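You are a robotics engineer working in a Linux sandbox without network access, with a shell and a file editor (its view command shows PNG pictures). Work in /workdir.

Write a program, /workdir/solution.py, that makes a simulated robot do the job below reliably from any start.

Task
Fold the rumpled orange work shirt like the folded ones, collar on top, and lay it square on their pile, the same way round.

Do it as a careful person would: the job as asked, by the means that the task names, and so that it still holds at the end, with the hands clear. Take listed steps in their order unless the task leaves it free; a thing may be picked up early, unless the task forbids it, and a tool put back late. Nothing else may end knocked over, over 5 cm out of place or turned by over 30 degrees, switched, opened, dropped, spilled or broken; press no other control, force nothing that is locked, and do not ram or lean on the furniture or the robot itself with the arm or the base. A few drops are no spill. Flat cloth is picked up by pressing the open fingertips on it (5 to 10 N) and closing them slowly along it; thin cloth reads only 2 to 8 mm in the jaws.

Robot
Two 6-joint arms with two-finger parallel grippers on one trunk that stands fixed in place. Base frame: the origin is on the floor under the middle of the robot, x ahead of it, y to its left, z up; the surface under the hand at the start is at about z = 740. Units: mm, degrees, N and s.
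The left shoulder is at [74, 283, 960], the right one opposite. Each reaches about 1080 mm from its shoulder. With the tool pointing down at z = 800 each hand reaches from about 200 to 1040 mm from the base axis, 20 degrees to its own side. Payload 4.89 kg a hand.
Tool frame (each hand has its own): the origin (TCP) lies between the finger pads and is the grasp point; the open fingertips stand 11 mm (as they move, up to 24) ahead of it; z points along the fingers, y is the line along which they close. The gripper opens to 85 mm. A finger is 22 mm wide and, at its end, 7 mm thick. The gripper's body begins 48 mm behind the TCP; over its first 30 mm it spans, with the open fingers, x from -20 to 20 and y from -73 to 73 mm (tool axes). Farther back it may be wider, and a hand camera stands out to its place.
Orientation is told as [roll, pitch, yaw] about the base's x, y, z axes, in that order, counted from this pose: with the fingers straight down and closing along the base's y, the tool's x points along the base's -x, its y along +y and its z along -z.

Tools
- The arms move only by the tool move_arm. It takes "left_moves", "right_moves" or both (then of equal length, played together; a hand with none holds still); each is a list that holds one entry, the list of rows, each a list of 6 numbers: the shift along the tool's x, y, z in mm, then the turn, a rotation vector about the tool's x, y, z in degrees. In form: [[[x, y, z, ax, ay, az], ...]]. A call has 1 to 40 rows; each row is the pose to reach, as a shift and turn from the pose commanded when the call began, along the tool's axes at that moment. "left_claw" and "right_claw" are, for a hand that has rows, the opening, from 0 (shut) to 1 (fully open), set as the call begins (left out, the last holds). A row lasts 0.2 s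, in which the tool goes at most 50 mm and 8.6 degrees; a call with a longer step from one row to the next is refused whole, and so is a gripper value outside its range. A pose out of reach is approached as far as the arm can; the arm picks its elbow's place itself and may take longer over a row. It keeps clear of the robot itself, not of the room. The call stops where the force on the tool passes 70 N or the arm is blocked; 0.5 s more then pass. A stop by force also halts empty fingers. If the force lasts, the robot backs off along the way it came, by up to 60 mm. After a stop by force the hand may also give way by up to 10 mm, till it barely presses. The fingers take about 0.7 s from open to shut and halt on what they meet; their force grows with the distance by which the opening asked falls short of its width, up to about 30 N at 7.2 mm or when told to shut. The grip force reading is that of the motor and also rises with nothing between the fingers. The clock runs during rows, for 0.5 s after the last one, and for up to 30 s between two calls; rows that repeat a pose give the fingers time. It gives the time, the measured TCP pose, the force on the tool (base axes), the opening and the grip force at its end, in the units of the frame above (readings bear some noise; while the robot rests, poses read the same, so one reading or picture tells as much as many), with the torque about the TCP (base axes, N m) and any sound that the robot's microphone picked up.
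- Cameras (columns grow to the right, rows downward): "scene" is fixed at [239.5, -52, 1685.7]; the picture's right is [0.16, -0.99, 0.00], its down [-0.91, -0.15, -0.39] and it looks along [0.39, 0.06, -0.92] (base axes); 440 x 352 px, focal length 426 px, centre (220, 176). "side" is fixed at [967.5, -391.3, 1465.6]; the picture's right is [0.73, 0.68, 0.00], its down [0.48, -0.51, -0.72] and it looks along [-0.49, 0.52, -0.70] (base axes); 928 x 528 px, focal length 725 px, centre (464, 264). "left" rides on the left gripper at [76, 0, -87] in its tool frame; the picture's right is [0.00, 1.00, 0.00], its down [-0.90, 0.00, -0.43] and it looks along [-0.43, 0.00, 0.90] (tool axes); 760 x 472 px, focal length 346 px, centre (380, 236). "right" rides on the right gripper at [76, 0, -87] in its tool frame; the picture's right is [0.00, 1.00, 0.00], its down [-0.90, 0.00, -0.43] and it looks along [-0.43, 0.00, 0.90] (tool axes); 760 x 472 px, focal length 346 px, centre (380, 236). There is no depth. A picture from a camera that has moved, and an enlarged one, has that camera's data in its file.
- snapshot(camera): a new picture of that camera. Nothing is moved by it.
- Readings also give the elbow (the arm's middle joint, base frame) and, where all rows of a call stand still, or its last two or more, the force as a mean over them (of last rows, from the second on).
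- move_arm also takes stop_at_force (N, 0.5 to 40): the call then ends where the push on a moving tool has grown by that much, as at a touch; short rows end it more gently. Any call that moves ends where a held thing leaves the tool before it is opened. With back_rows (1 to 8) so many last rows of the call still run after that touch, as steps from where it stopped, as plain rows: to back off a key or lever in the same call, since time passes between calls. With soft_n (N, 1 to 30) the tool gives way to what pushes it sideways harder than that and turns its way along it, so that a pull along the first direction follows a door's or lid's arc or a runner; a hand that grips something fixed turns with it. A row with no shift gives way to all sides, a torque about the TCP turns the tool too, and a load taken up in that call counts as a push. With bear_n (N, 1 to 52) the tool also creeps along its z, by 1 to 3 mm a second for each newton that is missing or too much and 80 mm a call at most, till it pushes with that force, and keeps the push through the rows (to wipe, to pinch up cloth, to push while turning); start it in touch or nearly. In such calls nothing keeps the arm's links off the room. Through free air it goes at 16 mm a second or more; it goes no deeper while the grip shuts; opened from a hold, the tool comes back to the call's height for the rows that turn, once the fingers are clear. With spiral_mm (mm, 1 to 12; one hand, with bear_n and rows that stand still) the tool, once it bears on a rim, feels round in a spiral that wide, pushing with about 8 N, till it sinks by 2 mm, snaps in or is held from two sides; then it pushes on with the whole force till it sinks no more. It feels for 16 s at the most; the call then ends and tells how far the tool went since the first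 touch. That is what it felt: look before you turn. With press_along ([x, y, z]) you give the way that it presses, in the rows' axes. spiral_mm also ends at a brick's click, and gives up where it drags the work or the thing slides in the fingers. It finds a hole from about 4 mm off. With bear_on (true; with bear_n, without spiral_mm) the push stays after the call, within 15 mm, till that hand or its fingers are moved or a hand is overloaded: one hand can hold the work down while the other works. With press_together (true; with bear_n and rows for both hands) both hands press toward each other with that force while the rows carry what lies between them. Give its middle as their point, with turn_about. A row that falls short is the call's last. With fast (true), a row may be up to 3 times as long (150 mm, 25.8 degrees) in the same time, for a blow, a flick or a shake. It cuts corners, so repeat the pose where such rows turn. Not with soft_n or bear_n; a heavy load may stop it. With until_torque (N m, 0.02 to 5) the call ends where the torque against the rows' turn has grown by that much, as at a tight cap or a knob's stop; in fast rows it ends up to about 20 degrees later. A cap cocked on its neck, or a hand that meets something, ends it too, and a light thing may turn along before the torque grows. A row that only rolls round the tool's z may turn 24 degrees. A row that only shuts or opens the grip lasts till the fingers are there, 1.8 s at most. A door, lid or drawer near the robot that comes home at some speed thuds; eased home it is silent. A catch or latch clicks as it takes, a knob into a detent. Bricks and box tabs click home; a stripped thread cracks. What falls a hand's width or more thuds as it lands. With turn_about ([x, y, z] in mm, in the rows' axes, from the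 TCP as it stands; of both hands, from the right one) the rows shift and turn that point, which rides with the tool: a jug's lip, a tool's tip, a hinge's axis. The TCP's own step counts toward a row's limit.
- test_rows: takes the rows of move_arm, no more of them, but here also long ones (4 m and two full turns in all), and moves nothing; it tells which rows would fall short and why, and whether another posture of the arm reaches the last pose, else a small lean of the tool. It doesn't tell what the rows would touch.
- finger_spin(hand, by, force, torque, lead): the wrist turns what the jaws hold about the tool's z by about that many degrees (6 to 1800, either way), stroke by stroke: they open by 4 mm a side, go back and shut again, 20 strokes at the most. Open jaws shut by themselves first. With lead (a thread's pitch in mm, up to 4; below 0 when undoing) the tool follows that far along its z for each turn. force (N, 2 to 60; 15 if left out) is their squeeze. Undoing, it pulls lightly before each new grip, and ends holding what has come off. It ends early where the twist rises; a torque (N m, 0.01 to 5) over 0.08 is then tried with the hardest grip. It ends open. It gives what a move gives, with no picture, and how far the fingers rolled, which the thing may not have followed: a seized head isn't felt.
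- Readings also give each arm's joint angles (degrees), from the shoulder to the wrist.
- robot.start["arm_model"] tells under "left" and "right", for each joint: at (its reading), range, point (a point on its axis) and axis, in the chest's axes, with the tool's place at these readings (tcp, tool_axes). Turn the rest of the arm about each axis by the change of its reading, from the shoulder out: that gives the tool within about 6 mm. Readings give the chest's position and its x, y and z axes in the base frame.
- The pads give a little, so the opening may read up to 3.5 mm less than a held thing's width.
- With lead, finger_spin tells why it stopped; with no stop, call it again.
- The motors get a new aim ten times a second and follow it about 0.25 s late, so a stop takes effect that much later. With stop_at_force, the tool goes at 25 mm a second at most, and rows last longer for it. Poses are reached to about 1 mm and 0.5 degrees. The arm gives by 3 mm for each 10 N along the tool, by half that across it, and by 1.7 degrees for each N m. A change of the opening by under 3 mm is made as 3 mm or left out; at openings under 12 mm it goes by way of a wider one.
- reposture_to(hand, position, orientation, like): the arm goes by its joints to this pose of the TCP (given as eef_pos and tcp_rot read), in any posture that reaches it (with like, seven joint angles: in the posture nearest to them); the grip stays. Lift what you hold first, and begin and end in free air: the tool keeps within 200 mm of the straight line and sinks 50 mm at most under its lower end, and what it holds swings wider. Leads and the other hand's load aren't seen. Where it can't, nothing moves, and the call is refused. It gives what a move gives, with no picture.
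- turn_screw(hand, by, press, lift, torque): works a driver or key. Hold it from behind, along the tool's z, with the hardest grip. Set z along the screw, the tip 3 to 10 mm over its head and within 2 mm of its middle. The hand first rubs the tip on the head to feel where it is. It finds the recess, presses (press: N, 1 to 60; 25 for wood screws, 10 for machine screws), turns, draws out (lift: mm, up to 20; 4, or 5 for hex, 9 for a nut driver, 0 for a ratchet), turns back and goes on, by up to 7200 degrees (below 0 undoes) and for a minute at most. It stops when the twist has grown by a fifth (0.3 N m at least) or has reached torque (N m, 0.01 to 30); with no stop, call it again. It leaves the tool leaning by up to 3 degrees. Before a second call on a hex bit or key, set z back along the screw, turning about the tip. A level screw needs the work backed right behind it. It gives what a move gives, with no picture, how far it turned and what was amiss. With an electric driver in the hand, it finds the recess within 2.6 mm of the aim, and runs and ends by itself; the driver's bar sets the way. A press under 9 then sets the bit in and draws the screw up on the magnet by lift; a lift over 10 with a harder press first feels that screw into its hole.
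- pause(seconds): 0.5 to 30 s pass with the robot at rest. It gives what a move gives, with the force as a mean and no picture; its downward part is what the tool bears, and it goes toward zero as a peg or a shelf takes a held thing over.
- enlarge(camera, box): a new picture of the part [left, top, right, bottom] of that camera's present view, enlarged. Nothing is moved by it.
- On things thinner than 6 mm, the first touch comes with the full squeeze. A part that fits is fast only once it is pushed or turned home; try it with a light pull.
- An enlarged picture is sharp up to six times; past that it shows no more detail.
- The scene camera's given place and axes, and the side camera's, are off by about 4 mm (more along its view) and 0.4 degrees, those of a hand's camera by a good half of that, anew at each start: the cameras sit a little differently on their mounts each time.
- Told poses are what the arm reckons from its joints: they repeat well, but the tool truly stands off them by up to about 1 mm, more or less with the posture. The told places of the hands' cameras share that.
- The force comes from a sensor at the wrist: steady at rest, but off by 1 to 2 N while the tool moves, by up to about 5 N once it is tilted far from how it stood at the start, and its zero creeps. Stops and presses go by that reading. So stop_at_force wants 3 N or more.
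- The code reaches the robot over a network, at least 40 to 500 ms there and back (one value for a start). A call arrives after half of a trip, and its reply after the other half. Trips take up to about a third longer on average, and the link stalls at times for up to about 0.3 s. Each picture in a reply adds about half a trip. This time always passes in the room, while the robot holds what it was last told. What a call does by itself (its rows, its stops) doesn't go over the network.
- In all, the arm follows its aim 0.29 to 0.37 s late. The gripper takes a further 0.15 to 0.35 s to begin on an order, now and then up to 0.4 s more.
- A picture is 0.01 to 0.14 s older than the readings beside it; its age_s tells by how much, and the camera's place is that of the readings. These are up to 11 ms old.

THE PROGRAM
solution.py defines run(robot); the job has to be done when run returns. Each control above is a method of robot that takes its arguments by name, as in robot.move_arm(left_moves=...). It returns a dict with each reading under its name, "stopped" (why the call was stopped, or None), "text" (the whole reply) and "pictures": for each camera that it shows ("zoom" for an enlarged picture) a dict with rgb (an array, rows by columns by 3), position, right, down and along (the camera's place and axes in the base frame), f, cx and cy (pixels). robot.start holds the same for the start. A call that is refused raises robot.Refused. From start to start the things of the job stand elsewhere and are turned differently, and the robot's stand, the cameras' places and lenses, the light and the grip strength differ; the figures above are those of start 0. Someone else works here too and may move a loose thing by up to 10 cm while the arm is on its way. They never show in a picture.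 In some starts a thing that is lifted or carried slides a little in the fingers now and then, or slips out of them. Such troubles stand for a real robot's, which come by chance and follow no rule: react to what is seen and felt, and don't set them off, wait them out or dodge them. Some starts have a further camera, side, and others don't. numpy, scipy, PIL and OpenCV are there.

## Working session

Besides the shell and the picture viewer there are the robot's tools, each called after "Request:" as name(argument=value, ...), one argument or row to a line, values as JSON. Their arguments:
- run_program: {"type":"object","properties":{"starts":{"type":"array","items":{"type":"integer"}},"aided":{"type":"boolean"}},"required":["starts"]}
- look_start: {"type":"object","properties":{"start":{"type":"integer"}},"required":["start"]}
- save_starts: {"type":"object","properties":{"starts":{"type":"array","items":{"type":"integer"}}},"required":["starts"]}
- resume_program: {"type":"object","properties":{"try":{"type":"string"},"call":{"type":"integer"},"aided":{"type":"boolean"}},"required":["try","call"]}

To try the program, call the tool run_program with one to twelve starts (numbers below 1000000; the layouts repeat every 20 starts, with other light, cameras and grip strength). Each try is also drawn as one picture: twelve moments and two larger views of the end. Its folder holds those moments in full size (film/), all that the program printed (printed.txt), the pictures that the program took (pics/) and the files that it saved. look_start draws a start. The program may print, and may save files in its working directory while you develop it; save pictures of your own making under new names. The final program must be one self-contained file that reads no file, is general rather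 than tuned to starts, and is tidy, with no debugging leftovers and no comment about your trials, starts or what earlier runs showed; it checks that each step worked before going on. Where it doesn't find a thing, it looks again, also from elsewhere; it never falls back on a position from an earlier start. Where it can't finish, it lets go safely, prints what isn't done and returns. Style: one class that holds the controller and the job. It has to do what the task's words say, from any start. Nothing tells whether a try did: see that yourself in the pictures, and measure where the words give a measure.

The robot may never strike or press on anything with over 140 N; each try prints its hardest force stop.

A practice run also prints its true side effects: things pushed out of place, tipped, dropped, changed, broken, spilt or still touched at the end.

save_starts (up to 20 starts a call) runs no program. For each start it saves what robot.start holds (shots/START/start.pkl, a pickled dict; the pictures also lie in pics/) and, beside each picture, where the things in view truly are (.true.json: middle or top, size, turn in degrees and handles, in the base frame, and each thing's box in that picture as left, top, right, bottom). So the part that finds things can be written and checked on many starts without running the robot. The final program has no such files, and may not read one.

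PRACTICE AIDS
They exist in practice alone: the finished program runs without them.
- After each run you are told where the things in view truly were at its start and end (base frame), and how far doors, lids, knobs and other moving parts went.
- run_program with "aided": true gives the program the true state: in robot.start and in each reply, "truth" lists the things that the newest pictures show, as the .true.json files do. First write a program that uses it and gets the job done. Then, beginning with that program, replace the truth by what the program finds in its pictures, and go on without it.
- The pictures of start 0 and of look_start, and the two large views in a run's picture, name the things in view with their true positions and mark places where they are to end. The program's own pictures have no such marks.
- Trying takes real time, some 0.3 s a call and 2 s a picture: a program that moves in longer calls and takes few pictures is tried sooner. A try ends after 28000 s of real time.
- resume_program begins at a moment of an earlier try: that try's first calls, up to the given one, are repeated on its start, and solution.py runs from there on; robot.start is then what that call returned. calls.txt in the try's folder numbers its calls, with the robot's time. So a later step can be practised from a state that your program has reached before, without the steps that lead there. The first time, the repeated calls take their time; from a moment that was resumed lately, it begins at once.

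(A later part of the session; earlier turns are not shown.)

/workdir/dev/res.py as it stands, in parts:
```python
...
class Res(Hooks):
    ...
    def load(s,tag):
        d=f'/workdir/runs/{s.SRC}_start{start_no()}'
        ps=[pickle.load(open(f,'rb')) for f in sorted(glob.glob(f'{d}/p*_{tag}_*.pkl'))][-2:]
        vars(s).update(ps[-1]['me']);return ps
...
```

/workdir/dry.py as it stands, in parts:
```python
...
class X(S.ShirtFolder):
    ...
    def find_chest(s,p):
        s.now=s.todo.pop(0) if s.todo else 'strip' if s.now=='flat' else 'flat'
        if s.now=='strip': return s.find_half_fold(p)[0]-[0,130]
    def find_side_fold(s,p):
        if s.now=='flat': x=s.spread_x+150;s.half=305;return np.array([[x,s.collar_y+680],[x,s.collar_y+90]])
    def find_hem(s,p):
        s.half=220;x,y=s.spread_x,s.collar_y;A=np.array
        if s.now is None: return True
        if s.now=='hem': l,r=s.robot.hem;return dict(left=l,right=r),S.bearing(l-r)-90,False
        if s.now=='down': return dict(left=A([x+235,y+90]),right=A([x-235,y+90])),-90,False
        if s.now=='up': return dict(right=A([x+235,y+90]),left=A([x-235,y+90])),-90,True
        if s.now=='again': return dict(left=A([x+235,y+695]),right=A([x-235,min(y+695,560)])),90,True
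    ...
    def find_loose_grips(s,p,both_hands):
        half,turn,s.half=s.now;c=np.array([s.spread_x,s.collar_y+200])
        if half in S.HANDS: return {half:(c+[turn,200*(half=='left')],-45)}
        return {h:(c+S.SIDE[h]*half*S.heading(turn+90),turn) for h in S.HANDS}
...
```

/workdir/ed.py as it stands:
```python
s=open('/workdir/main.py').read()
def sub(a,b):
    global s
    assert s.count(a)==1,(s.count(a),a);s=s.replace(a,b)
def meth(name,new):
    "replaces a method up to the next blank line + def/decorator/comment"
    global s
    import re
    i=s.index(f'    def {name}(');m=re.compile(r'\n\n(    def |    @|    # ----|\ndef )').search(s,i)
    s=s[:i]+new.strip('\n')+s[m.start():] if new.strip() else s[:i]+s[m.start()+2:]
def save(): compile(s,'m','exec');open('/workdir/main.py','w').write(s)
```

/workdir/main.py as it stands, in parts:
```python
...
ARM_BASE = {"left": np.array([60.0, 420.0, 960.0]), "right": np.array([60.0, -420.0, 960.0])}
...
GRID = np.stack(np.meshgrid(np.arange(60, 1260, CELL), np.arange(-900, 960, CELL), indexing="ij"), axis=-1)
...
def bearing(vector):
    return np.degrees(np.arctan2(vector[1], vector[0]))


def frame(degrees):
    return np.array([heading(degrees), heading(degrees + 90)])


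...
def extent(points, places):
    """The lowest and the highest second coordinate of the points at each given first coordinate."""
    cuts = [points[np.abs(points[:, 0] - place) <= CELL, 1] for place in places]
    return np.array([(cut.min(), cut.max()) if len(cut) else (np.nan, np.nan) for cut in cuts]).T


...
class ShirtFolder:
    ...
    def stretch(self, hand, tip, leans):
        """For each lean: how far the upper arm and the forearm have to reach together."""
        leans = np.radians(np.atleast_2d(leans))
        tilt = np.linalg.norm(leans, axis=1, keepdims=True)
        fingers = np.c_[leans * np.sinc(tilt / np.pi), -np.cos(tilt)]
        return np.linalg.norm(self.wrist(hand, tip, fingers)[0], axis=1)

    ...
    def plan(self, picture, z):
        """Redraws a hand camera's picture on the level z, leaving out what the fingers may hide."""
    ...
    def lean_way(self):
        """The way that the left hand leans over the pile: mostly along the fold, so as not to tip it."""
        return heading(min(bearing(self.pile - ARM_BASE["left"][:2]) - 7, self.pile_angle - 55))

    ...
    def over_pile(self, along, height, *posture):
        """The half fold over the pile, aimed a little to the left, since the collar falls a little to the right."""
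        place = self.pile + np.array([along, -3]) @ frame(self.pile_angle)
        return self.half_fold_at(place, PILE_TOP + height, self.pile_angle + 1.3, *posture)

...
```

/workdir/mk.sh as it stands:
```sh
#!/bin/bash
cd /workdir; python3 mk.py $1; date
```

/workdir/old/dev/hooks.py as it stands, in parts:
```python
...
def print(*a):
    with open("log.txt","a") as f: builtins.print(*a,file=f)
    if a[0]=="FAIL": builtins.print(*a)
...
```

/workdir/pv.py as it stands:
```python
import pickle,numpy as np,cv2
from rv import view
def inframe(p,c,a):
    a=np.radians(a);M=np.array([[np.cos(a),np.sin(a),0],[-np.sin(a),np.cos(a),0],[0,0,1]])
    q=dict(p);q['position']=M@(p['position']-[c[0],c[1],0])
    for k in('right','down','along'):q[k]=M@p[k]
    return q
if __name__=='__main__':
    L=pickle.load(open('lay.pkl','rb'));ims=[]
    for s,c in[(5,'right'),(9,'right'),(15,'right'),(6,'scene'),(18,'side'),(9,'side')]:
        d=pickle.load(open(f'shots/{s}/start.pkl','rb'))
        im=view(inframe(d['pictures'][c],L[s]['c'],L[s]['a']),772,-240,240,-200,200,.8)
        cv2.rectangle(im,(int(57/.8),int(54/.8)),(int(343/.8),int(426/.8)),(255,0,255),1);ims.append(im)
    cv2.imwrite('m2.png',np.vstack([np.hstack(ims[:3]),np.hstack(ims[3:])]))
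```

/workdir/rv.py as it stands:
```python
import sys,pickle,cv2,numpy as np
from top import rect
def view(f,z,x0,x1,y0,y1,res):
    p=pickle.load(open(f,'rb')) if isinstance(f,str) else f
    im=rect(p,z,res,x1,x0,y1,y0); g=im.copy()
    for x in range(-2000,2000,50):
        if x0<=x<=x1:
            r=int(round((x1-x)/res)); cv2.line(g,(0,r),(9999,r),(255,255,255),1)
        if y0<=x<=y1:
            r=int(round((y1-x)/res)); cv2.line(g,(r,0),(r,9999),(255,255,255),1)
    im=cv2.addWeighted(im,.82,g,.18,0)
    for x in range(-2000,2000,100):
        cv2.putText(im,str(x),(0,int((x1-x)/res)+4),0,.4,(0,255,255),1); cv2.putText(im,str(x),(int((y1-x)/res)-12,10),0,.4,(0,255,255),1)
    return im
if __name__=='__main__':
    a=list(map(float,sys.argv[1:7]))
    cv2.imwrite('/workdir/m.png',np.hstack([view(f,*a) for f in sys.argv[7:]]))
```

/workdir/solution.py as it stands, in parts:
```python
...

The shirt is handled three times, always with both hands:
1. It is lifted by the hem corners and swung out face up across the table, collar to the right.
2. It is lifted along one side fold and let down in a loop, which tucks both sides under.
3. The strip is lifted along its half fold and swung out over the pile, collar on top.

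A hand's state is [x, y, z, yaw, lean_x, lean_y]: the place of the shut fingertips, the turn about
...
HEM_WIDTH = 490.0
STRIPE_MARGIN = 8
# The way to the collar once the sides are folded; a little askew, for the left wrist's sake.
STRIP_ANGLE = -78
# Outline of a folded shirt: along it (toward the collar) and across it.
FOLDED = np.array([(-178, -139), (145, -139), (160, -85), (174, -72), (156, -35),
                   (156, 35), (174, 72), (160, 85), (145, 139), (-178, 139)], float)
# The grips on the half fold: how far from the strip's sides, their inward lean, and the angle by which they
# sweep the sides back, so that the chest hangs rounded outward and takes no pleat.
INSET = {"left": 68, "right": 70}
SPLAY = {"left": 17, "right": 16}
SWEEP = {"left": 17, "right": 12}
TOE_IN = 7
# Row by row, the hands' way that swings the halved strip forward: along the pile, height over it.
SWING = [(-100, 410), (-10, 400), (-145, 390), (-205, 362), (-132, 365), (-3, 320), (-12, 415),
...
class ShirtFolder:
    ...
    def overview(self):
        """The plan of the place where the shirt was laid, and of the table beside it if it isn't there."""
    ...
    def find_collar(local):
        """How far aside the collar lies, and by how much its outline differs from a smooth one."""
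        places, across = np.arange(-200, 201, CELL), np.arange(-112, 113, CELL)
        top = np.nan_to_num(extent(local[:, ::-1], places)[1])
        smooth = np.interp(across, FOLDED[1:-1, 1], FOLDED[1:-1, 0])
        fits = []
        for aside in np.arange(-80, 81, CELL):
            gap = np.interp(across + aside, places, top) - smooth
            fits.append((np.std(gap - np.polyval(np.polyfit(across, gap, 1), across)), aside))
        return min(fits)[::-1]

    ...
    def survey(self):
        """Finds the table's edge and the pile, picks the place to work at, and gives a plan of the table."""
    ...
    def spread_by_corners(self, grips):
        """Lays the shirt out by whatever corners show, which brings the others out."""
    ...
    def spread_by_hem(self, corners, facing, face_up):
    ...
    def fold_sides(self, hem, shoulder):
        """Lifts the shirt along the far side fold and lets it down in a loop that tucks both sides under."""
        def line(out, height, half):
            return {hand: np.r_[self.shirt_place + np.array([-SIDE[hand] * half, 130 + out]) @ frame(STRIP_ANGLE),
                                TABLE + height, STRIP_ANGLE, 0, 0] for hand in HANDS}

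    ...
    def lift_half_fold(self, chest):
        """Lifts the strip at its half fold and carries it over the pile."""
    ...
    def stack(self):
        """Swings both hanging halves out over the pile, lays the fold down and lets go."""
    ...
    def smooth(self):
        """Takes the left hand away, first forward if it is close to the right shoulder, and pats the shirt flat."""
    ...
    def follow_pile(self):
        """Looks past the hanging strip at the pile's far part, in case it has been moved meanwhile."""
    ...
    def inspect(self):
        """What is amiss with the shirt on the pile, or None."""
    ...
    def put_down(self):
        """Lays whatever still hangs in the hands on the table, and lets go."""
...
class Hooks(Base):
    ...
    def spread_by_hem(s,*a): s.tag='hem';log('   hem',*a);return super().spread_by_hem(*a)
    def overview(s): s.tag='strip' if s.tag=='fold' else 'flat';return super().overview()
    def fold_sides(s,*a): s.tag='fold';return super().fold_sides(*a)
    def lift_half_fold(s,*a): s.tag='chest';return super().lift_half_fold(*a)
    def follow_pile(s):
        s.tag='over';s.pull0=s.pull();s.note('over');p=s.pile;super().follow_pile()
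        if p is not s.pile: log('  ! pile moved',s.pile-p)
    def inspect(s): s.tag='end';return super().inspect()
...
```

Request:
run_program(
  starts=[7043,7044,7045,7046,7048,7049,7050,7052,7053,7055,7056,7058],
  aided=true,
)

```text
start 7043: the program ran to its end; ended at 138 s after 65 calls; force stops 0; side effects: none; picture: runs/058_start7043/film.png
truly, at the start (base frame, mm): orange work shirt middle [665.0, 62.0, 759.0], its own corners (two of the hem, then the upper outer ends) [[965.0, 296.0, 742.0], [884.0, -188.0, 742.0], [593.0, -83.0, 741.0], [486.0, 249.0, 741.0]], the middle of its top edge [512.0, -74.0, 747.0], 52% lying open; folded work shirt middle [774.0, -449.0, 769.0], turned -98.0 degrees; folded work shirt middle [778.0, -448.0, 749.0], turned -101.0 degrees
truly, at the end (base frame, mm): orange work shirt middle [755.0, -457.0, 795.0], its own corners (two of the hem, then the upper outer ends) [[880.0, -410.0, 782.0], [873.0, -545.0, 789.0], [857.0, -482.0, 790.0], [857.0, -471.0, 802.0]], the middle of its top edge [925.0, -473.0, 782.0], 26% lying open
The shirt lies folded on the pile.

start 7044: the program ran to its end; ended at 179 s after 76 calls; force stops 0; side effects: none; picture: runs/058_start7044/film.png
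truly, at the start (base frame, mm): orange work shirt middle [682.0, 51.0, 759.0], its own corners (two of the hem, then the upper outer ends) [[970.0, 299.0, 742.0], [912.0, -188.0, 742.0], [617.0, -97.0, 741.0], [494.0, 229.0, 741.0]], the middle of its top edge [535.0, -92.0, 747.0], 52% lying open; folded work shirt middle [737.0, -434.0, 769.0], turned -83.0 degrees; folded work shirt middle [740.0, -422.0, 749.0], turned -85.0 degrees
truly, at the end (base frame, mm): orange work shirt middle [729.0, -432.0, 792.0], its own corners (two of the hem, then the upper outer ends) [[845.0, -339.0, 784.0], [862.0, -502.0, 791.0], [842.0, -438.0, 782.0], [837.0, -434.0, 794.0]], the middle of its top edge [905.0, -410.0, 781.0], 28% lying open
The shirt lies folded on the pile.

start 7045: the program ran to its end; ended at 167 s after 71 calls; force stops 0; side effects: none; picture: runs/058_start7045/film.png
truly, at the start (base frame, mm): orange work shirt middle [525.0, 53.0, 759.0], its own corners (two of the hem, then the upper outer ends) [[815.0, 299.0, 742.0], [754.0, -188.0, 742.0], [459.0, -95.0, 741.0], [338.0, 232.0, 741.0]], the middle of its top edge [377.0, -90.0, 747.0], 52% lying open; folded work shirt middle [491.0, -420.0, 769.0], turned -97.0 degrees; folded work shirt middle [496.0, -421.0, 749.0], turned -99.0 degrees
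truly, at the end (base frame, mm): orange work shirt middle [479.0, -425.0, 791.0], its own corners (two of the hem, then the upper outer ends) [[626.0, -370.0, 793.0], [590.0, -527.0, 788.0], [575.0, -456.0, 782.0], [567.0, -455.0, 794.0]], the middle of its top edge [661.0, -452.0, 781.0], 28% lying open
The shirt lies folded on the pile.

start 7046: the program ran to its end; ended at 172 s after 76 calls; force stops 0; side effects: none; picture: runs/058_start7046/film.png
truly, at the start (base frame, mm): orange work shirt middle [597.0, 43.0, 759.0], its own corners (two of the hem, then the upper outer ends) [[930.0, 228.0, 742.0], [775.0, -238.0, 742.0], [504.0, -89.0, 741.0], [449.0, 255.0, 741.0]], the middle of its top edge [425.0, -67.0, 747.0], 52% lying open; folded work shirt middle [628.0, -425.0, 769.0], turned -88.0 degrees; folded work shirt middle [634.0, -420.0, 749.0], turned -91.0 degrees
truly, at the end (base frame, mm): orange work shirt middle [616.0, -418.0, 791.0], its own corners (two of the hem, then the upper outer ends) [[753.0, -336.0, 790.0], [750.0, -509.0, 788.0], [711.0, -410.0, 784.0], [729.0, -389.0, 790.0]], the middle of its top edge [793.0, -421.0, 781.0], 29% lying open
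The shirt lies folded on the pile.

start 7048: the program ran to its end; ended at 140 s after 67 calls; force stops 0; side effects: none; picture: runs/058_start7048/film.png
truly, at the start (base frame, mm): orange work shirt middle [592.0, 70.0, 759.0], its own corners (two of the hem, then the upper outer ends) [[910.0, 278.0, 742.0], [790.0, -198.0, 742.0], [509.0, -69.0, 741.0], [429.0, 270.0, 741.0]], the middle of its top edge [428.0, -53.0, 746.0], 52% lying open; folded work shirt middle [656.0, -427.0, 769.0], turned -75.0 degrees; folded work shirt middle [657.0, -420.0, 749.0], turned -78.0 degrees
truly, at the end (base frame, mm): orange work shirt middle [639.0, -426.0, 791.0], its own corners (two of the hem, then the upper outer ends) [[725.0, -312.0, 781.0], [773.0, -464.0, 784.0], [734.0, -407.0, 783.0], [750.0, -392.0, 789.0]], the middle of its top edge [823.0, -384.0, 781.0], 30% lying open
The shirt lies folded on the pile.

start 7049: the program ran to its end; ended at 158 s after 74 calls; force stops 0; side effects: none; picture: runs/058_start7049/film.png
truly, at the start (base frame, mm): orange work shirt middle [469.0, 8.0, 759.0], its own corners (two of the hem, then the upper outer ends) [[781.0, 225.0, 742.0], [674.0, -253.0, 742.0], [389.0, -133.0, 741.0], [300.0, 204.0, 741.0]], the middle of its top edge [308.0, -119.0, 747.0], 52% lying open; folded work shirt middle [417.0, -514.0, 769.0], turned -92.0 degrees; folded work shirt middle [422.0, -512.0, 749.0], turned -94.0 degrees
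truly, at the end (base frame, mm): orange work shirt middle [400.0, -513.0, 793.0], its own corners (two of the hem, then the upper outer ends) [[526.0, -430.0, 788.0], [524.0, -581.0, 783.0], [510.0, -552.0, 789.0], [504.0, -513.0, 792.0]], the middle of its top edge [572.0, -505.0, 781.0], 27% lying open
The shirt lies folded on the pile.

start 7050: the program ran to its end; ended at 136 s after 65 calls; force stops 0; side effects: none; picture: runs/058_start7050/film.png
truly, at the start (base frame, mm): orange work shirt middle [636.0, -46.0, 759.0], its own corners (two of the hem, then the upper outer ends) [[938.0, 186.0, 742.0], [853.0, -297.0, 742.0], [564.0, -190.0, 741.0], [458.0, 142.0, 741.0]], the middle of its top edge [482.0, -180.0, 747.0], 52% lying open; folded work shirt middle [751.0, -522.0, 769.0], turned -85.0 degrees; folded work shirt middle [754.0, -513.0, 749.0], turned -88.0 degrees
truly, at the end (base frame, mm): orange work shirt middle [732.0, -526.0, 794.0], its own corners (two of the hem, then the upper outer ends) [[840.0, -424.0, 781.0], [862.0, -607.0, 787.0], [833.0, -533.0, 788.0], [834.0, -500.0, 792.0]], the middle of its top edge [909.0, -502.0, 781.0], 27% lying open
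The shirt lies folded on the pile.

start 7052: the program ran to its end; ended at 176 s after 74 calls; force stops 0; side effects: none; picture: runs/058_start7052/film.png
truly, at the start (base frame, mm): orange work shirt middle [613.0, 48.0, 759.0], its own corners (two of the hem, then the upper outer ends) [[825.0, 363.0, 742.0], [899.0, -122.0, 742.0], [590.0, -113.0, 741.0], [385.0, 169.0, 741.0]], the middle of its top edge [510.0, -129.0, 747.0], 52% lying open; folded work shirt middle [629.0, -480.0, 769.0], turned -74.0 degrees; folded work shirt middle [629.0, -474.0, 749.0], turned -77.0 degrees
truly, at the end (base frame, mm): orange work shirt middle [616.0, -483.0, 793.0], its own corners (two of the hem, then the upper outer ends) [[723.0, -368.0, 781.0], [758.0, -513.0, 786.0], [719.0, -481.0, 796.0], [721.0, -466.0, 797.0]], the middle of its top edge [792.0, -435.0, 781.0], 29% lying open
The shirt lies folded on the pile.

start 7053: the program ran to its end; ended at 167 s after 67 calls; force stops 0; side effects: none; picture: runs/058_start7053/film.png
truly, at the start (base frame, mm): orange work shirt middle [597.0, 82.0, 759.0], its own corners (two of the hem, then the upper outer ends) [[906.0, 304.0, 742.0], [805.0, -176.0, 742.0], [519.0, -60.0, 741.0], [425.0, 276.0, 741.0]], the middle of its top edge [438.0, -47.0, 746.0], 52% lying open; folded work shirt middle [650.0, -423.0, 769.0], turned -92.0 degrees; folded work shirt middle [655.0, -422.0, 749.0], turned -94.0 degrees
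truly, at the end (base frame, mm): orange work shirt middle [635.0, -416.0, 792.0], its own corners (two of the hem, then the upper outer ends) [[777.0, -319.0, 788.0], [759.0, -499.0, 785.0], [736.0, -459.0, 792.0], [745.0, -408.0, 786.0]], the middle of its top edge [816.0, -419.0, 781.0], 28% lying open
The shirt lies folded on the pile.

start 7055: the program ran to its end; ended at 159 s after 70 calls; force stops 0; side effects: none; picture: runs/058_start7055/film.png
truly, at the start (base frame, mm): orange work shirt middle [562.0, -14.0, 759.0], its own corners (two of the hem, then the upper outer ends) [[880.0, 195.0, 742.0], [760.0, -281.0, 742.0], [479.0, -154.0, 741.0], [398.0, 186.0, 741.0]], the middle of its top edge [398.0, -138.0, 747.0], 52% lying open; folded work shirt middle [622.0, -498.0, 769.0], turned -85.0 degrees; folded work shirt middle [626.0, -490.0, 749.0], turned -88.0 degrees
truly, at the end (base frame, mm): orange work shirt middle [614.0, -502.0, 793.0], its own corners (two of the hem, then the upper outer ends) [[722.0, -386.0, 786.0], [746.0, -573.0, 791.0], [715.0, -484.0, 789.0], [717.0, -524.0, 794.0]], the middle of its top edge [790.0, -487.0, 781.0], 29% lying open
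The shirt lies folded on the pile.

start 7056: the program ran to its end; ended at 150 s after 67 calls; force stops 0; side effects: none; picture: runs/058_start7056/film.png
truly, at the start (base frame, mm): orange work shirt middle [603.0, -23.0, 759.0], its own corners (two of the hem, then the upper outer ends) [[883.0, 234.0, 742.0], [841.0, -254.0, 742.0], [543.0, -173.0, 741.0], [409.0, 149.0, 741.0]], the middle of its top edge [461.0, -170.0, 747.0], 52% lying open; folded work shirt middle [645.0, -483.0, 769.0], turned -99.0 degrees; folded work shirt middle [649.0, -480.0, 749.0], turned -102.0 degrees
truly, at the end (base frame, mm): orange work shirt middle [631.0, -485.0, 792.0], its own corners (two of the hem, then the upper outer ends) [[777.0, -387.0, 781.0], [754.0, -602.0, 788.0], [720.0, -555.0, 785.0], [736.0, -493.0, 794.0]], the middle of its top edge [797.0, -495.0, 781.0], 28% lying open
The shirt lies folded on the pile.

start 7058: the program ran to its end; ended at 155 s after 64 calls; force stops 0; side effects: none; picture: runs/058_start7058/film.png
truly, at the start (base frame, mm): orange work shirt middle [466.0, 215.0, 759.0], its own corners (two of the hem, then the upper outer ends) [[762.0, 454.0, 742.0], [689.0, -31.0, 742.0], [397.0, 69.0, 741.0], [284.0, 399.0, 741.0]], the middle of its top edge [315.0, 77.0, 747.0], 52% lying open; folded work shirt middle [565.0, -294.0, 769.0], turned -80.0 degrees; folded work shirt middle [567.0, -281.0, 749.0], turned -83.0 degrees
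truly, at the end (base frame, mm): orange work shirt middle [546.0, -295.0, 791.0], its own corners (two of the hem, then the upper outer ends) [[626.0, -148.0, 803.0], [689.0, -350.0, 788.0], [651.0, -315.0, 784.0], [649.0, -282.0, 794.0]], the middle of its top edge [718.0, -261.0, 781.0], 28% lying open
The shirt lies folded on the pile.
```

```bash
cd /workdir; python3 tt.py; rm m.png; python3 ms.py; python3 all.py - end 4 400
```

```text
  7043 lean 72 mid -18 -11 neck 153  -3 along -175 148 sides 116 -149 hem 100  53  111  -81 z 826
  7044 lean 71 mid  -8   3 neck 170   3 along -168 163 sides 135 -148 hem 119  81  116  -83 z 812
  7045 lean 31 mid -11  -6 neck 173 -11 along -176 161 sides 123 -141 hem 128  66  111  -94 z 819
  7046 lean 46 mid -12   8 neck 165  -1 along -177 153 sides 150 -132 hem 128  86  119  -87 z 814
  7048 lean 47 mid -16   5 neck 172  -2 along -181 155 sides 151 -144 hem  96  93  103  -66 z 817
  7049 lean 41 mid -17   0 neck 155  14 along -183 156 sides 144 -138 hem 106  88  109  -63 z 817
  7050 lean 72 mid -19  -2 neck 159   6 along -182 149 sides 132 -134 hem  97  90  103  -94 z 822
  7052 lean 53 mid -13   1 neck 169  -2 along -175 159 sides 140 -132 hem 121  82  115  -67 z 814
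  7053 lean 49 mid -15   6 neck 166  10 along -177 168 sides 162 -127 hem 123 108  112  -72 z 816
  7055 lean 64 mid  -8  -3 neck 168  -4 along -165 158 sides 147 -156 hem 109 103  117  -86 z 815
  7056 lean 72 mid -14  -4 neck 152  12 along -171 149 sides 157 -133 hem 115 115  126 -100 z 817
  7058 lean 16 mid -19   2 neck 156   6 along -180 144 sides 156 -140 hem  85 133  112  -77 z 820
[  53.  -14.   -0.  163.    2. -176.  155.  143. -139.  111.   92.  113.
  -81.  817.]
[17.  4.  5.  7.  7.  5.  7. 13.  8. 13. 21.  6. 12.  4.]
7043 len 663 w  261  261  264  261  263 collar   0 | L  131  127  130  129  128 R  140  141  143  148  151 | max 133 152 far 169
7044 len 679 w  255  258  257  264  269 collar  -2 | L  141  144  146  150  150 R  127  131  136  140  142 | max 151 144 far 185
7045 len 673 w  260  262  263  256  262 collar   4 | L  127  127  130  130  130 R  133  139  148  150  150 | max 132 152 far 185
7046 len 669 w  249  254  261  257  262 collar  -2 | L  140  149  153  149  142 R  126  131  136  141  140 | max 153 142 far 176
7048 len 642 w  244  250  254  261  265 collar   6 | L  134  137  143  151  147 R  131  137  140  144  147 | max 151 147 far 186
7049 len 652 w  242  240  250  254  262 collar   4 | L  127  126  132  136  137 R  141  140  142  140  141 | max 138 145 far 181
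7050 len 650 w  266  280  274  268  269 collar   0 | L  134  132  133  135  134 R  131  135  138  138  137 | max 135 140 far 174
7052 len 669 w  250  258  261  259  261 collar   0 | L  134  136  139  143  141 R  137  136  137  143  144 | max 143 144 far 179
7053 len 673 w  251  253  255  260  261 collar   6 | L  141  148  161  166  161 R  125  126  128  128  127 | max 167 128 far 175
7055 len 660 w  265  259  260  264  268 collar   2 | L  126  124  129  135  138 R  137  145  150  154  156 | max 139 157 far 182
7056 len 653 w  248  260  261  265  269 collar   0 | L  135  140  147  151  154 R  140  140  145  149  143 | max 155 151 far 173
7058 len 669 w  264  256  260  260  264 collar   2 | L  135  140  139  151  145 R  129  133  135  138  138 | max 153 139 far 172
```

View /workdir/m.png

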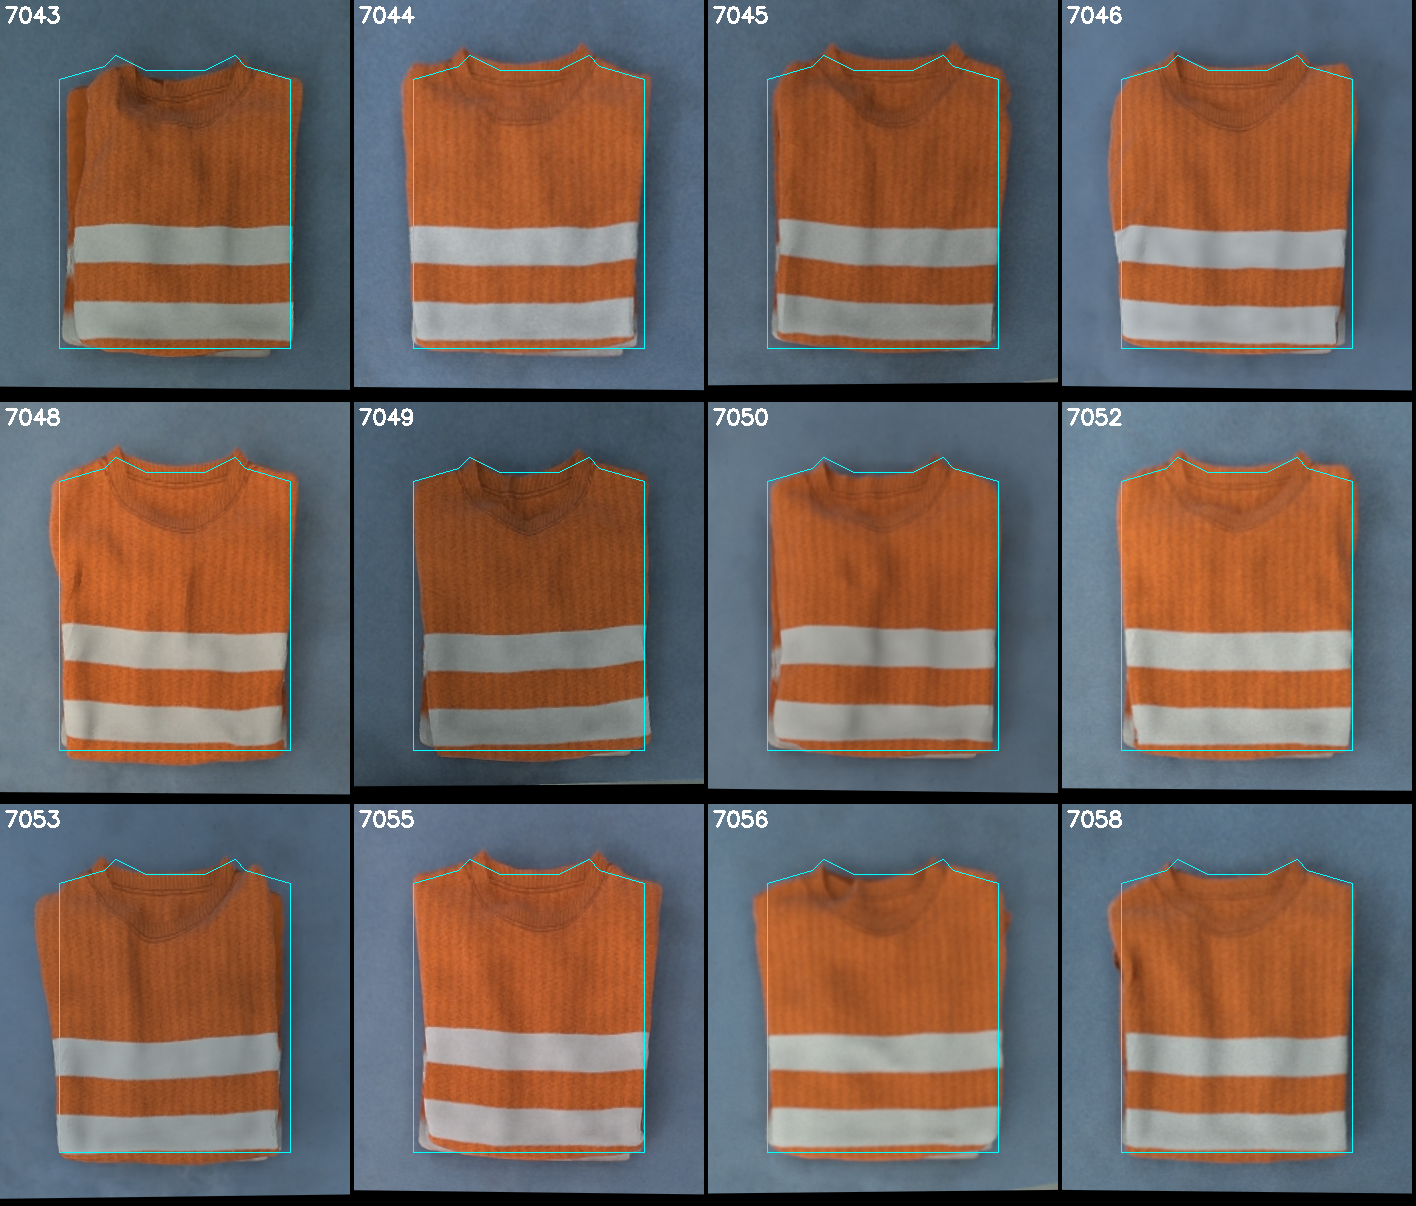

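```bash
cd /workdir && cp main.py old/main058.py && cat > t16.py <<'E'
import numpy as np,glob,sys,pickle,main as S
L=pickle.load(open('lay.pkl','rb'))
class R:
    class Refused(Exception): pass
    start=pickle.load(open('shots/9/start.pkl','rb'))
F=S.ShirtFolder(R);F.held=dict(left=62,right=-60);D={}
for r in sys.argv[1:]:
    for d in glob.glob(f'runs/{r}_*'):
        n=int(d.split('start')[1]);fs=glob.glob(d+'/*_end_right.pkl')
        if not fs or n==7009: continue
        F.pile,F.pile_angle=np.array(L[n%20]['c'])[:2],L[n%20]['a']
        pl=F.plan(pickle.load(open(fs[0],'rb')),795);loc=(S.GRID[pl['orange']]-F.pile)@S.frame(F.pile_angle).T;loc=loc[(abs(loc)<230).all(1)]
        e=S.extent(loc,[90]);D.setdefault(n%20,[]).append(f'{r[1:]}:{e[1,0]:.0f}/{-e[0,0]:.0f}')
rows=[]
for k in range(20):
    F.pile,F.pile_angle=np.array(L[k]['c'])[:2]-[5,0],L[k]['a'];leans=np.arange(15,73)
    for front in range(50,-91,-5):
        s=F.stretch('left',F.over_pile(front,380)['left'][:3],leans[:,None]*F.lean_way())
        if s.min()<807: break
    lean=leans[np.argmax(s<=max(795,s.min()))];al=np.clip((np.linalg.norm(F.pile-S.ARM_BASE['left'][:2])-1040)/8,0,9)
    rows.append((lean-front,f'L{k:2d} front {front:3d} lean {lean} rel {S.bearing(F.lean_way())-F.pile_angle:.0f} allow {al:.0f} '+' '.join(D.get(k,[]))))
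for r in sorted(rows): print(r[1])
E
python3 t16.py 033 039 040 048 051 058
```

```text
L18 front  50 lean 15 rel -72 allow 0 33:153/140 40:131/140 51:155/134 58:151/138
L11 front  50 lean 23 rel -61 allow 0 33:145/149 33:145/135 48:130/159 51:150/139
L14 front  50 lean 23 rel -69 allow 0 39:150/139 48:147/137 51:147/139
L 5 front  50 lean 29 rel -63 allow 0 33:142/140 48:154/144 58:130/150
L 9 front  50 lean 37 rel -74 allow 0 39:152/142 51:154/132 58:136/140
L 6 front  50 lean 44 rel -65 allow 0 39:137/147 58:149/141
L 8 front  50 lean 44 rel -77 allow 0 33:157/137 40:147/137 58:151/144
L13 front  50 lean 48 rel -60 allow 0 33:136/150 58:166/128
L12 front  50 lean 51 rel -81 allow 3 39:152/143 40:149/147 51:137/134 58:143/143
L17 front  50 lean 58 rel -66 allow 3 39:141/145 48:135/143
L15 front  50 lean 59 rel -71 allow 4 33:137/143 39:139/134 40:139/138 58:135/154
L 1 front  50 lean 62 rel -58 allow 3 39:133/149 40:163/129 48:155/129 51:147/131
L 2 front  50 lean 65 rel -55 allow 0 33:134/143 48:133/155
L 4 front  50 lean 69 rel -66 allow 6 39:132/142 40:146/130 58:150/140
L16 front  50 lean 69 rel -55 allow 4 39:133/137 58:151/149
L 0 front  30 lean 72 rel -55 allow 7 39:131/143 40:169/135 48:145/143
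L19 front   5 lean 72 rel -55 allow 9 33:138/133 40:154/135 48:152/141
L 3 front -10 lean 72 rel -55 allow 9 33:143/134 39:129/156 39:155/134 40:159/128 48:129/146 58:129/148
L 7 front -30 lean 72 rel -75 allow 9 33:132/148 40:165/132 40:142/134 48:144/143
L10 front -60 lean 72 rel -66 allow 9 33:133/138 40:137/136 48:149/142 58:135/138
```

```bash
cd /workdir && cat > t17.py <<'E'
import numpy as np,glob,pickle,cv2,main as S
L=pickle.load(open('lay.pkl','rb'));res=.6
X,Y=np.meshgrid(np.arange(220,-220,-res),np.arange(190,-190,-res),indexing='ij')
out=[]
for tag,z in(('pile',769),('end',792)):
    acc=[]
    for d in glob.glob('runs/058_*')+glob.glob('runs/048_*'):
        n=int(d.split('start')[1])
        if n==7009: continue
        p=pickle.load(open(sorted(glob.glob(d+f'/*_{tag}_right.pkl'))[-1],'rb'))
        P=np.dstack([np.array(L[n%20]['c'])[:2]+np.dstack([X,Y])@S.frame(L[n%20]['a']),X*0+z])
        r=P-p['position'];dd=r@p['along'];a,b=r@p['right']/dd,r@p['down']/dd
        acc.append(cv2.remap(p['rgb'],(p['cx']+p['f']*a-.5).astype('f4'),(p['cy']+p['f']*b-.5).astype('f4'),1))
    print((np.array(p['position'][:2])-L[n%20]['c'][:2])@S.frame(L[n%20]['a']).T,p['position'][2])
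    im=np.mean(acc,0).astype('u1')
    cv2.rectangle(im,(int((190-143)/res),int((220-186)/res)),(int((190+143)/res),int((220+186)/res)),(0,255,255));out.append(im)
cv2.imwrite('m.png',np.hstack(out)[...,::-1])
E
python3 t17.py
```

```text
[-124.12561017   -1.43279414] 1370.0
[-132.87614956   -0.13739444] 1410.5
```

View /workdir/m.png

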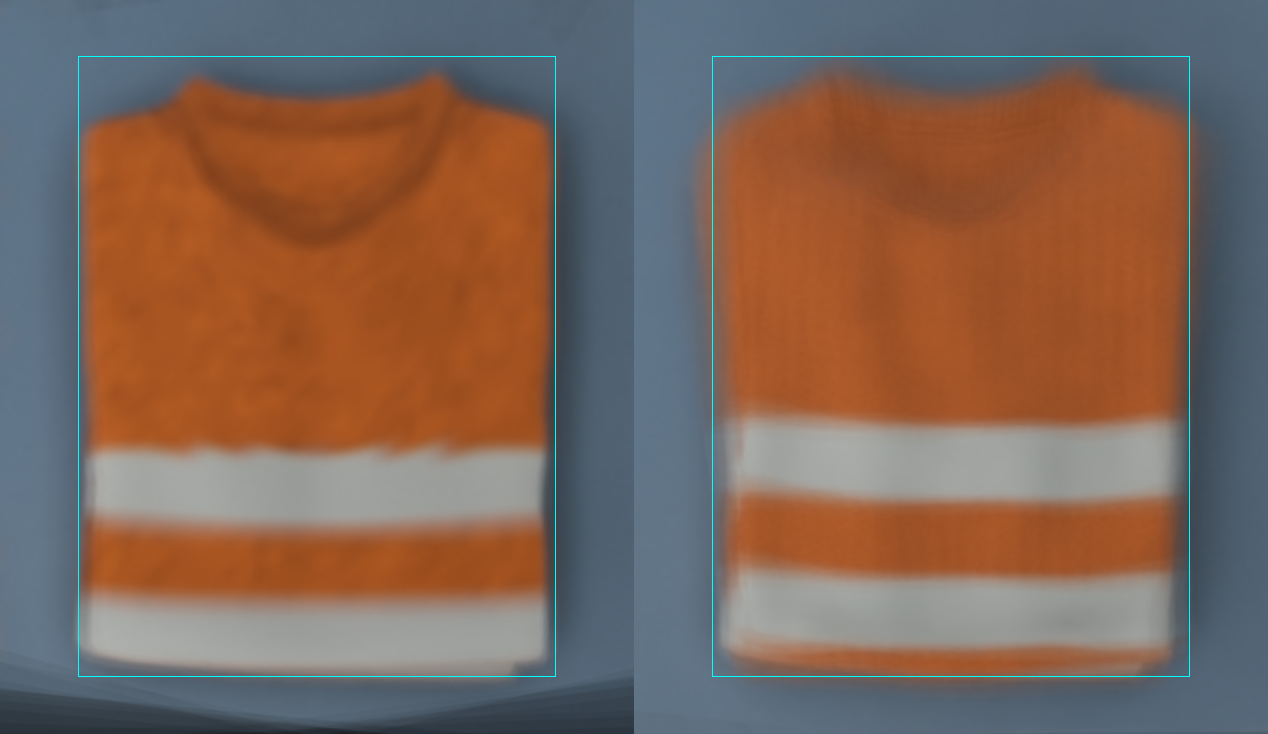

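```bash
cd /workdir && python3 - <<'E'
from ed import *
sub('''The shirt is handled three times, always with both hands:
1. It is lifted by the hem corners and swung out face up across the table, collar to the right.
2. It is lifted along one side fold and let down in a loop, which tucks both sides under.
3. The strip is lifted along its half fold and swung out over the pile, collar on top.
''','''1. The shirt is lifted by the hem corners and swung out face up across the table, collar to the right.
2. It is lifted along one side fold and let down in a loop, which tucks both sides under.
3. The strip is lifted along its half fold, swung out over the pile, collar on top, and patted flat.

Before each step the hands' cameras look at the shirt, and its look decides which step comes next.
A step that has failed is thus made again, and a shirt that has slipped is first spread out anew.
''')
sub('''# The grips on the half fold: how far from the strip's sides, their inward lean, and the angle by which they
# sweep the sides back, so that the chest hangs rounded outward and takes no pleat.
INSET = {"left": 68, "right": 70}
SPLAY = {"left": 17, "right": 16}
SWEEP = {"left": 17, "right": 12}
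TOE_IN = 7
''','''# The grips on the half fold: how far from the strip's sides, their inward lean, and their turn off the fold's line.
INSET = {"left": 68, "right": 70}
SPLAY = {"left": 17, "right": 16}
TOE_IN = 7
# The angle by which these grips sweep the sides back, so that the chest hangs rounded outward and takes no pleat.
SWEEP = {"left": 17, "right": 12}
''')
meth('work','''
    def fold_onto_pile(self):
        """Takes the step that the shirt's look calls for, till it lies on the pile."""
        plan, failures = self.survey(), 0
        for _ in range(MOST_STEPS):
            try:
                chest, side_fold, hem = self.find_chest(plan), self.find_side_fold(plan), self.find_hem(plan)
                if failures < 2 and chest is not None:
                    self.lift_half_fold(chest)
                    self.follow_pile()
                    self.stack()
                    return
                if failures < 2 and side_fold is not None:
                    self.fold_sides(*side_fold)
                elif failures < 2 and hem is not None:
                    self.spread_by_hem(*hem)
                else:
                    self.spread_by_corners(self.find_loose_grips(plan, both_hands=failures % 2 == 0))
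                failures = 0
            except self.mishaps as mishap:
                print(f"Laying the shirt down to look again: {mishap}")
                failures += 1
                self.put_down()
            plan = self.overview()
        raise RuntimeError("it lies on the table and could not be spread out")

    def work(self):
        """Does the whole job; gives what is amiss at its end, or None."""
        self.fold_onto_pile()
        try:
            self.smooth()
        except self.mishaps as mishap:
            print(f"The shirt was not patted all over: {mishap}")
            self.put_down()
        return self.inspect()
''')
sub('''STRIPE_MARGIN = 8
''','''STRIPE_MARGIN = 8
MOST_STEPS = 24
''')
sub("smooth = np.interp(across, FOLDED","model = np.interp(across, FOLDED");sub("places, top) - smooth","places, top) - model")
sub("its outline differs from a smooth one","its outline differs from a folded shirt's")
save()
E
./mk.sh final; awk 'length>120{print FILENAME": "FNR}' solution.py; python3 -m pyflakes solution.py 2>&1 | head; C=1 python3 dry.py "range(20)"; grep -n "#\|open(\|pickle\|truth" solution.py; sed -n 668,830p solution.py
```

```text
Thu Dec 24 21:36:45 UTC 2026
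python3.13: No module named pyflakes
fold_onto_pile>lift_half_fold:713 {'clear': ((40, 'w2', 'tool'), 19, 9)}
fold_onto_pile>stack:731 {'clear': ((40, 'w2', 'upper'), 7, 2), 'D': (-811, 7, 5)}
35:# The way to the collar once the sides are folded; a little askew, for the left wrist's sake.
37:# Outline of a folded shirt: along it (toward the collar) and across it.
40:# The grips on the half fold: how far from the strip's sides, their inward lean, and their turn off the fold's line.
44:# The angle by which these grips sweep the sides back, so that the chest hangs rounded outward and takes no pleat.
46:# Row by row, the hands' way that swings the halved strip forward: along the pile, height over it.
49:# Where the open fingers pat the shirt flat: along the pile and across it.
120:    # ---- Arm geometry
218:    # ---- Moving
287:    # ---- Gripping
344:    # ---- Seeing
567:    # ---- The job
584:                # The chest falls narrower from a hand that leans far, so a far pile gets a wider strip.
733:        # The fingers slide out nearly lengthwise: if they parted before they are clear, they would hook the fold.
        self.carry([(0.4, self.shifted(-15, 0, 70)), (1.6, line(85, 490, np.linalg.norm(shoulder - hem) / 2))])
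        half = self.tauten(3.5, 650)
        out, height = -387 - 1.2 * self.allowance, 171 + 0.9 * self.allowance
        self.carry([(0.4, line(65, 467, half)), (0.8, line(-55, 367, half)), (1.4, line(-291, 183, half)),
                    (0.6, line(out, height, half)), (0.2, line(out + 5, height - 5, half)), (1.4, line(-181, 52, half)),
                    (1.2, line(-30, 35, half)), (0.2, line(-5, 24, half)), (0.4, line(0, 14, half - 12))])
        self.rest(HANDS, claw=0.3)
        self.travel(self.shifted(25, 5, 5), self.shifted(30, 6, 70))

    def lean_way(self):
        """The way that the left hand leans over the pile: mostly along the fold, so as not to tip it."""
        return heading(min(bearing(self.pile - ARM_BASE["left"][:2]) - 7, self.pile_angle - 55))

    def half_fold_at(self, place, z, turn, lean=0, sweep=1.0, apart=5):
        """The states that hold the middle of the half fold at place, with the left hand leaning by lean to reach."""
        along, across = frame(turn)
        states = {}
        for hand in HANDS:
            spot = place + (self.held[hand] + apart * SIDE[hand]) * across
            tilt = lean * self.lean_way() if lean and hand == "left" else -SIDE[hand] * SPLAY[hand] * across
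            states[hand] = self.swept_state(hand, np.r_[spot, z], tilt + self.tilt_back(place) * along, turn,
                                            sweep * SWEEP[hand])
        return states

    def over_pile(self, along, height, *posture):
        """The half fold over the pile, aimed a little to the left, since the collar falls a little to the right."""
        place = self.pile + np.array([along, -3]) @ frame(self.pile_angle)
        return self.half_fold_at(place, PILE_TOP + height, self.pile_angle + 1.3, *posture)

    def lift_half_fold(self, chest):
        """Lifts the strip at its half fold and carries it over the pile."""
        self.travel({"left": self.shifted(0, 80, 0)["left"],
                     "right": self.view_state("right", chest, STRIP_ANGLE, 520)})
        centre, angle, width = self.find_half_fold(self.look("right", TABLE + 10))
        if not self.locate_pile():
            raise RuntimeError("the pile was not found again")
        spots = {hand: centre + SIDE[hand] * (width / 2 - INSET[hand]) * heading(angle + 90) for hand in HANDS}
        lowest_yaw = bearing(spots["left"] - ARM_BASE["left"][:2]) - 156
        grips = {hand: (spots[hand], max(angle - (90 + TOE_IN) * SIDE[hand], lowest_yaw), SPLAY[hand])
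                 for hand in HANDS}
        above = {hand: self.touch_state(hand, 100, *grips[hand]) for hand in HANDS}
        self.travel({"left": above["left"] + [0, 60, 160, 30, 0, 0],
                     "right": above["right"] + [0, -200, 160, -30, 0, 0]}, above)
        self.pinch(grips, claw=0.72, least=4.15, height=4, force=9.5)
        self.held = {hand: (self.state(hand)[:2] - centre) @ heading(angle + 90) for hand in HANDS}
        self.carry([(0.6, self.half_fold_at(centre, 870, angle)),
                    (1.4, self.half_fold_at(centre - [40, 30], 1165, angle)),
                    (1.2, self.half_fold_at((centre + self.pile) / 2 + [-20, 100], 1200, -30)),
                    (1.6, self.over_pile(-130, 410))])

    def stack(self):
        """Swings both hanging halves out over the pile, lays the fold down and lets go."""
        leans = np.arange(15, 73)
        for front in range(50, -91, -5):
            stretch = self.stretch("left", self.over_pile(front, 380)["left"][:3], leans[:, None] * self.lean_way())
            if stretch.min() < LONGEST_STRETCH + 12:
                break
        lean = leans[np.argmax(stretch <= max(LONGEST_STRETCH, stretch.min()))]
        swing = [self.over_pile(front + along, height, lean) for along, height in SWING]
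        swing.append(self.over_pile(front - 82, 62, 0.9 * lean, 0.8))
        self.travel(swing[0], speed=150)
        self.rest(HANDS, rows=6)
        self.check_grips()
        self.carry([(ROW, states) for states in swing[1:]] + [(0.8, self.over_pile(-153, 28, lean / 2, 0))])
        self.rest(HANDS, claw=0.25)
        # The fingers slide out nearly lengthwise: if they parted before they are clear, they would hook the fold.
        slant = -np.radians(14 + self.state("right")[4:] @ heading(self.pile_angle))
        self.travel(*(self.over_pile(-153 + slant * rise, 28 + rise, lean / 2, 0, 1) for rise in (30, 72)), speed=120)

    def smooth(self):
        """Takes the left hand away, first forward if it is close to the right shoulder, and pats the shirt flat."""
        clear = self.shifted(max(360 - self.state("left")[0], 0), 0, 30)
        self.travel(clear, {"left": [480, 50, 1000, -70, 0, 0], "right": clear["right"] + [60, -20, 120, -30, 0, 0]},
                    {"left": [520, 250, 1000, -45, 0, 0], "right": np.r_[self.pile, 950, self.pile_angle, 0, 0]})
        for spot in self.pile + np.array(PATS) @ frame(self.pile_angle):
            pat = (spot, self.pile_angle, self.tilt_back(spot))
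            self.travel(*({"right": self.touch_state("right", PILE_TOP - TABLE + height, *pat)}
                          for height in (75, 75, 4, 4, 4, 75)), speed=150, claw=0.8)

    def follow_pile(self):
        """Looks past the hanging strip at the pile's far part, in case it has been moved meanwhile."""
        plan = self.look("right", PILE_TOP - 4)
        in_view = (GRID - self.state("right")[:2]) @ heading(self.pile_angle) > 130
        plan = {layer: plan[layer] & in_view for layer in ("seen", "orange")}
        _, centre, angle = self.match_folded(plan, self.pile, self.pile_angle + np.arange(-20, 21, 2), 120, 4)
        if np.linalg.norm(centre - self.pile) > 25:
            self.pile, self.pile_angle = centre, angle

    def inspect(self):
        """What is amiss with the shirt on the pile, or None."""
        self.travel({"right": self.view_state("right", self.pile, self.pile_angle, 560)})
        local = (GRID - self.pile) @ frame(self.pile_angle).T
        orange = self.look("right", PILE_TOP + 16)["orange"] & (np.abs(local) < 300).all(axis=-1)
        if (np.abs(local[orange]) > np.abs(FOLDED).max(axis=0) + 25).any():
            return "the shirt lies on the pile, but reaches over its edges"
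        upper_stripe = local[grow(bridged(orange) & ~orange, -STRIPE_MARGIN) & (local[..., 0] > -105)]
        if len(upper_stripe) * CELL ** 2 < 4500 or not abs(self.stripe_edges(upper_stripe)[2]) < 8:
            return "the shirt lies on the pile, but its chest is not smooth and square"
        return None

    def put_down(self):
        """Lays whatever still hangs in the hands on the table, and lets go."""
        hanging = [hand for hand in self.holding() if self.state(hand)[2] > TABLE + 50]
        if hanging:
            try:
                self.trail(hanging[-1])
            except self.mishaps:
                with suppress(*self.mishaps):
                    self.level(PILE_TOP + 60)
        self.rest(HANDS, claw=0.5)
        self.travel({hand: self.state(hand) + [0, 0, max(950 - self.state(hand)[2], 0), 0, 0, 0] for hand in HANDS})

    def fold_onto_pile(self):
        """Takes the step that the shirt's look calls for, till it lies on the pile."""
        plan, failures = self.survey(), 0
        for _ in range(MOST_STEPS):
            try:
                chest, side_fold, hem = self.find_chest(plan), self.find_side_fold(plan), self.find_hem(plan)
                if failures < 2 and chest is not None:
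                    self.lift_half_fold(chest)
                    self.follow_pile()
                    self.stack()
                    return
                if failures < 2 and side_fold is not None:
                    self.fold_sides(*side_fold)
                elif failures < 2 and hem is not None:
                    self.spread_by_hem(*hem)
                else:
                    self.spread_by_corners(self.find_loose_grips(plan, both_hands=failures % 2 == 0))
                failures = 0
            except self.mishaps as mishap:
                print(f"Laying the shirt down to look again: {mishap}")
                failures += 1
                self.put_down()
            plan = self.overview()
        raise RuntimeError("it lies on the table and could not be spread out")

    def work(self):
        """Does the whole job; gives what is amiss at its end, or None."""
        self.fold_onto_pile()
        try:
            self.smooth()
        except self.mishaps as mishap:
            print(f"The shirt was not patted all over: {mishap}")
            self.put_down()
        return self.inspect()


def run(robot):
    try:
        undone = ShirtFolder(robot).work()
    except (RuntimeError, robot.Refused) as mishap:
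        undone = f"the shirt is not folded on the pile: {mishap}"
    print(f"Not done: {undone}" if undone else "The shirt lies folded on the pile.")
```

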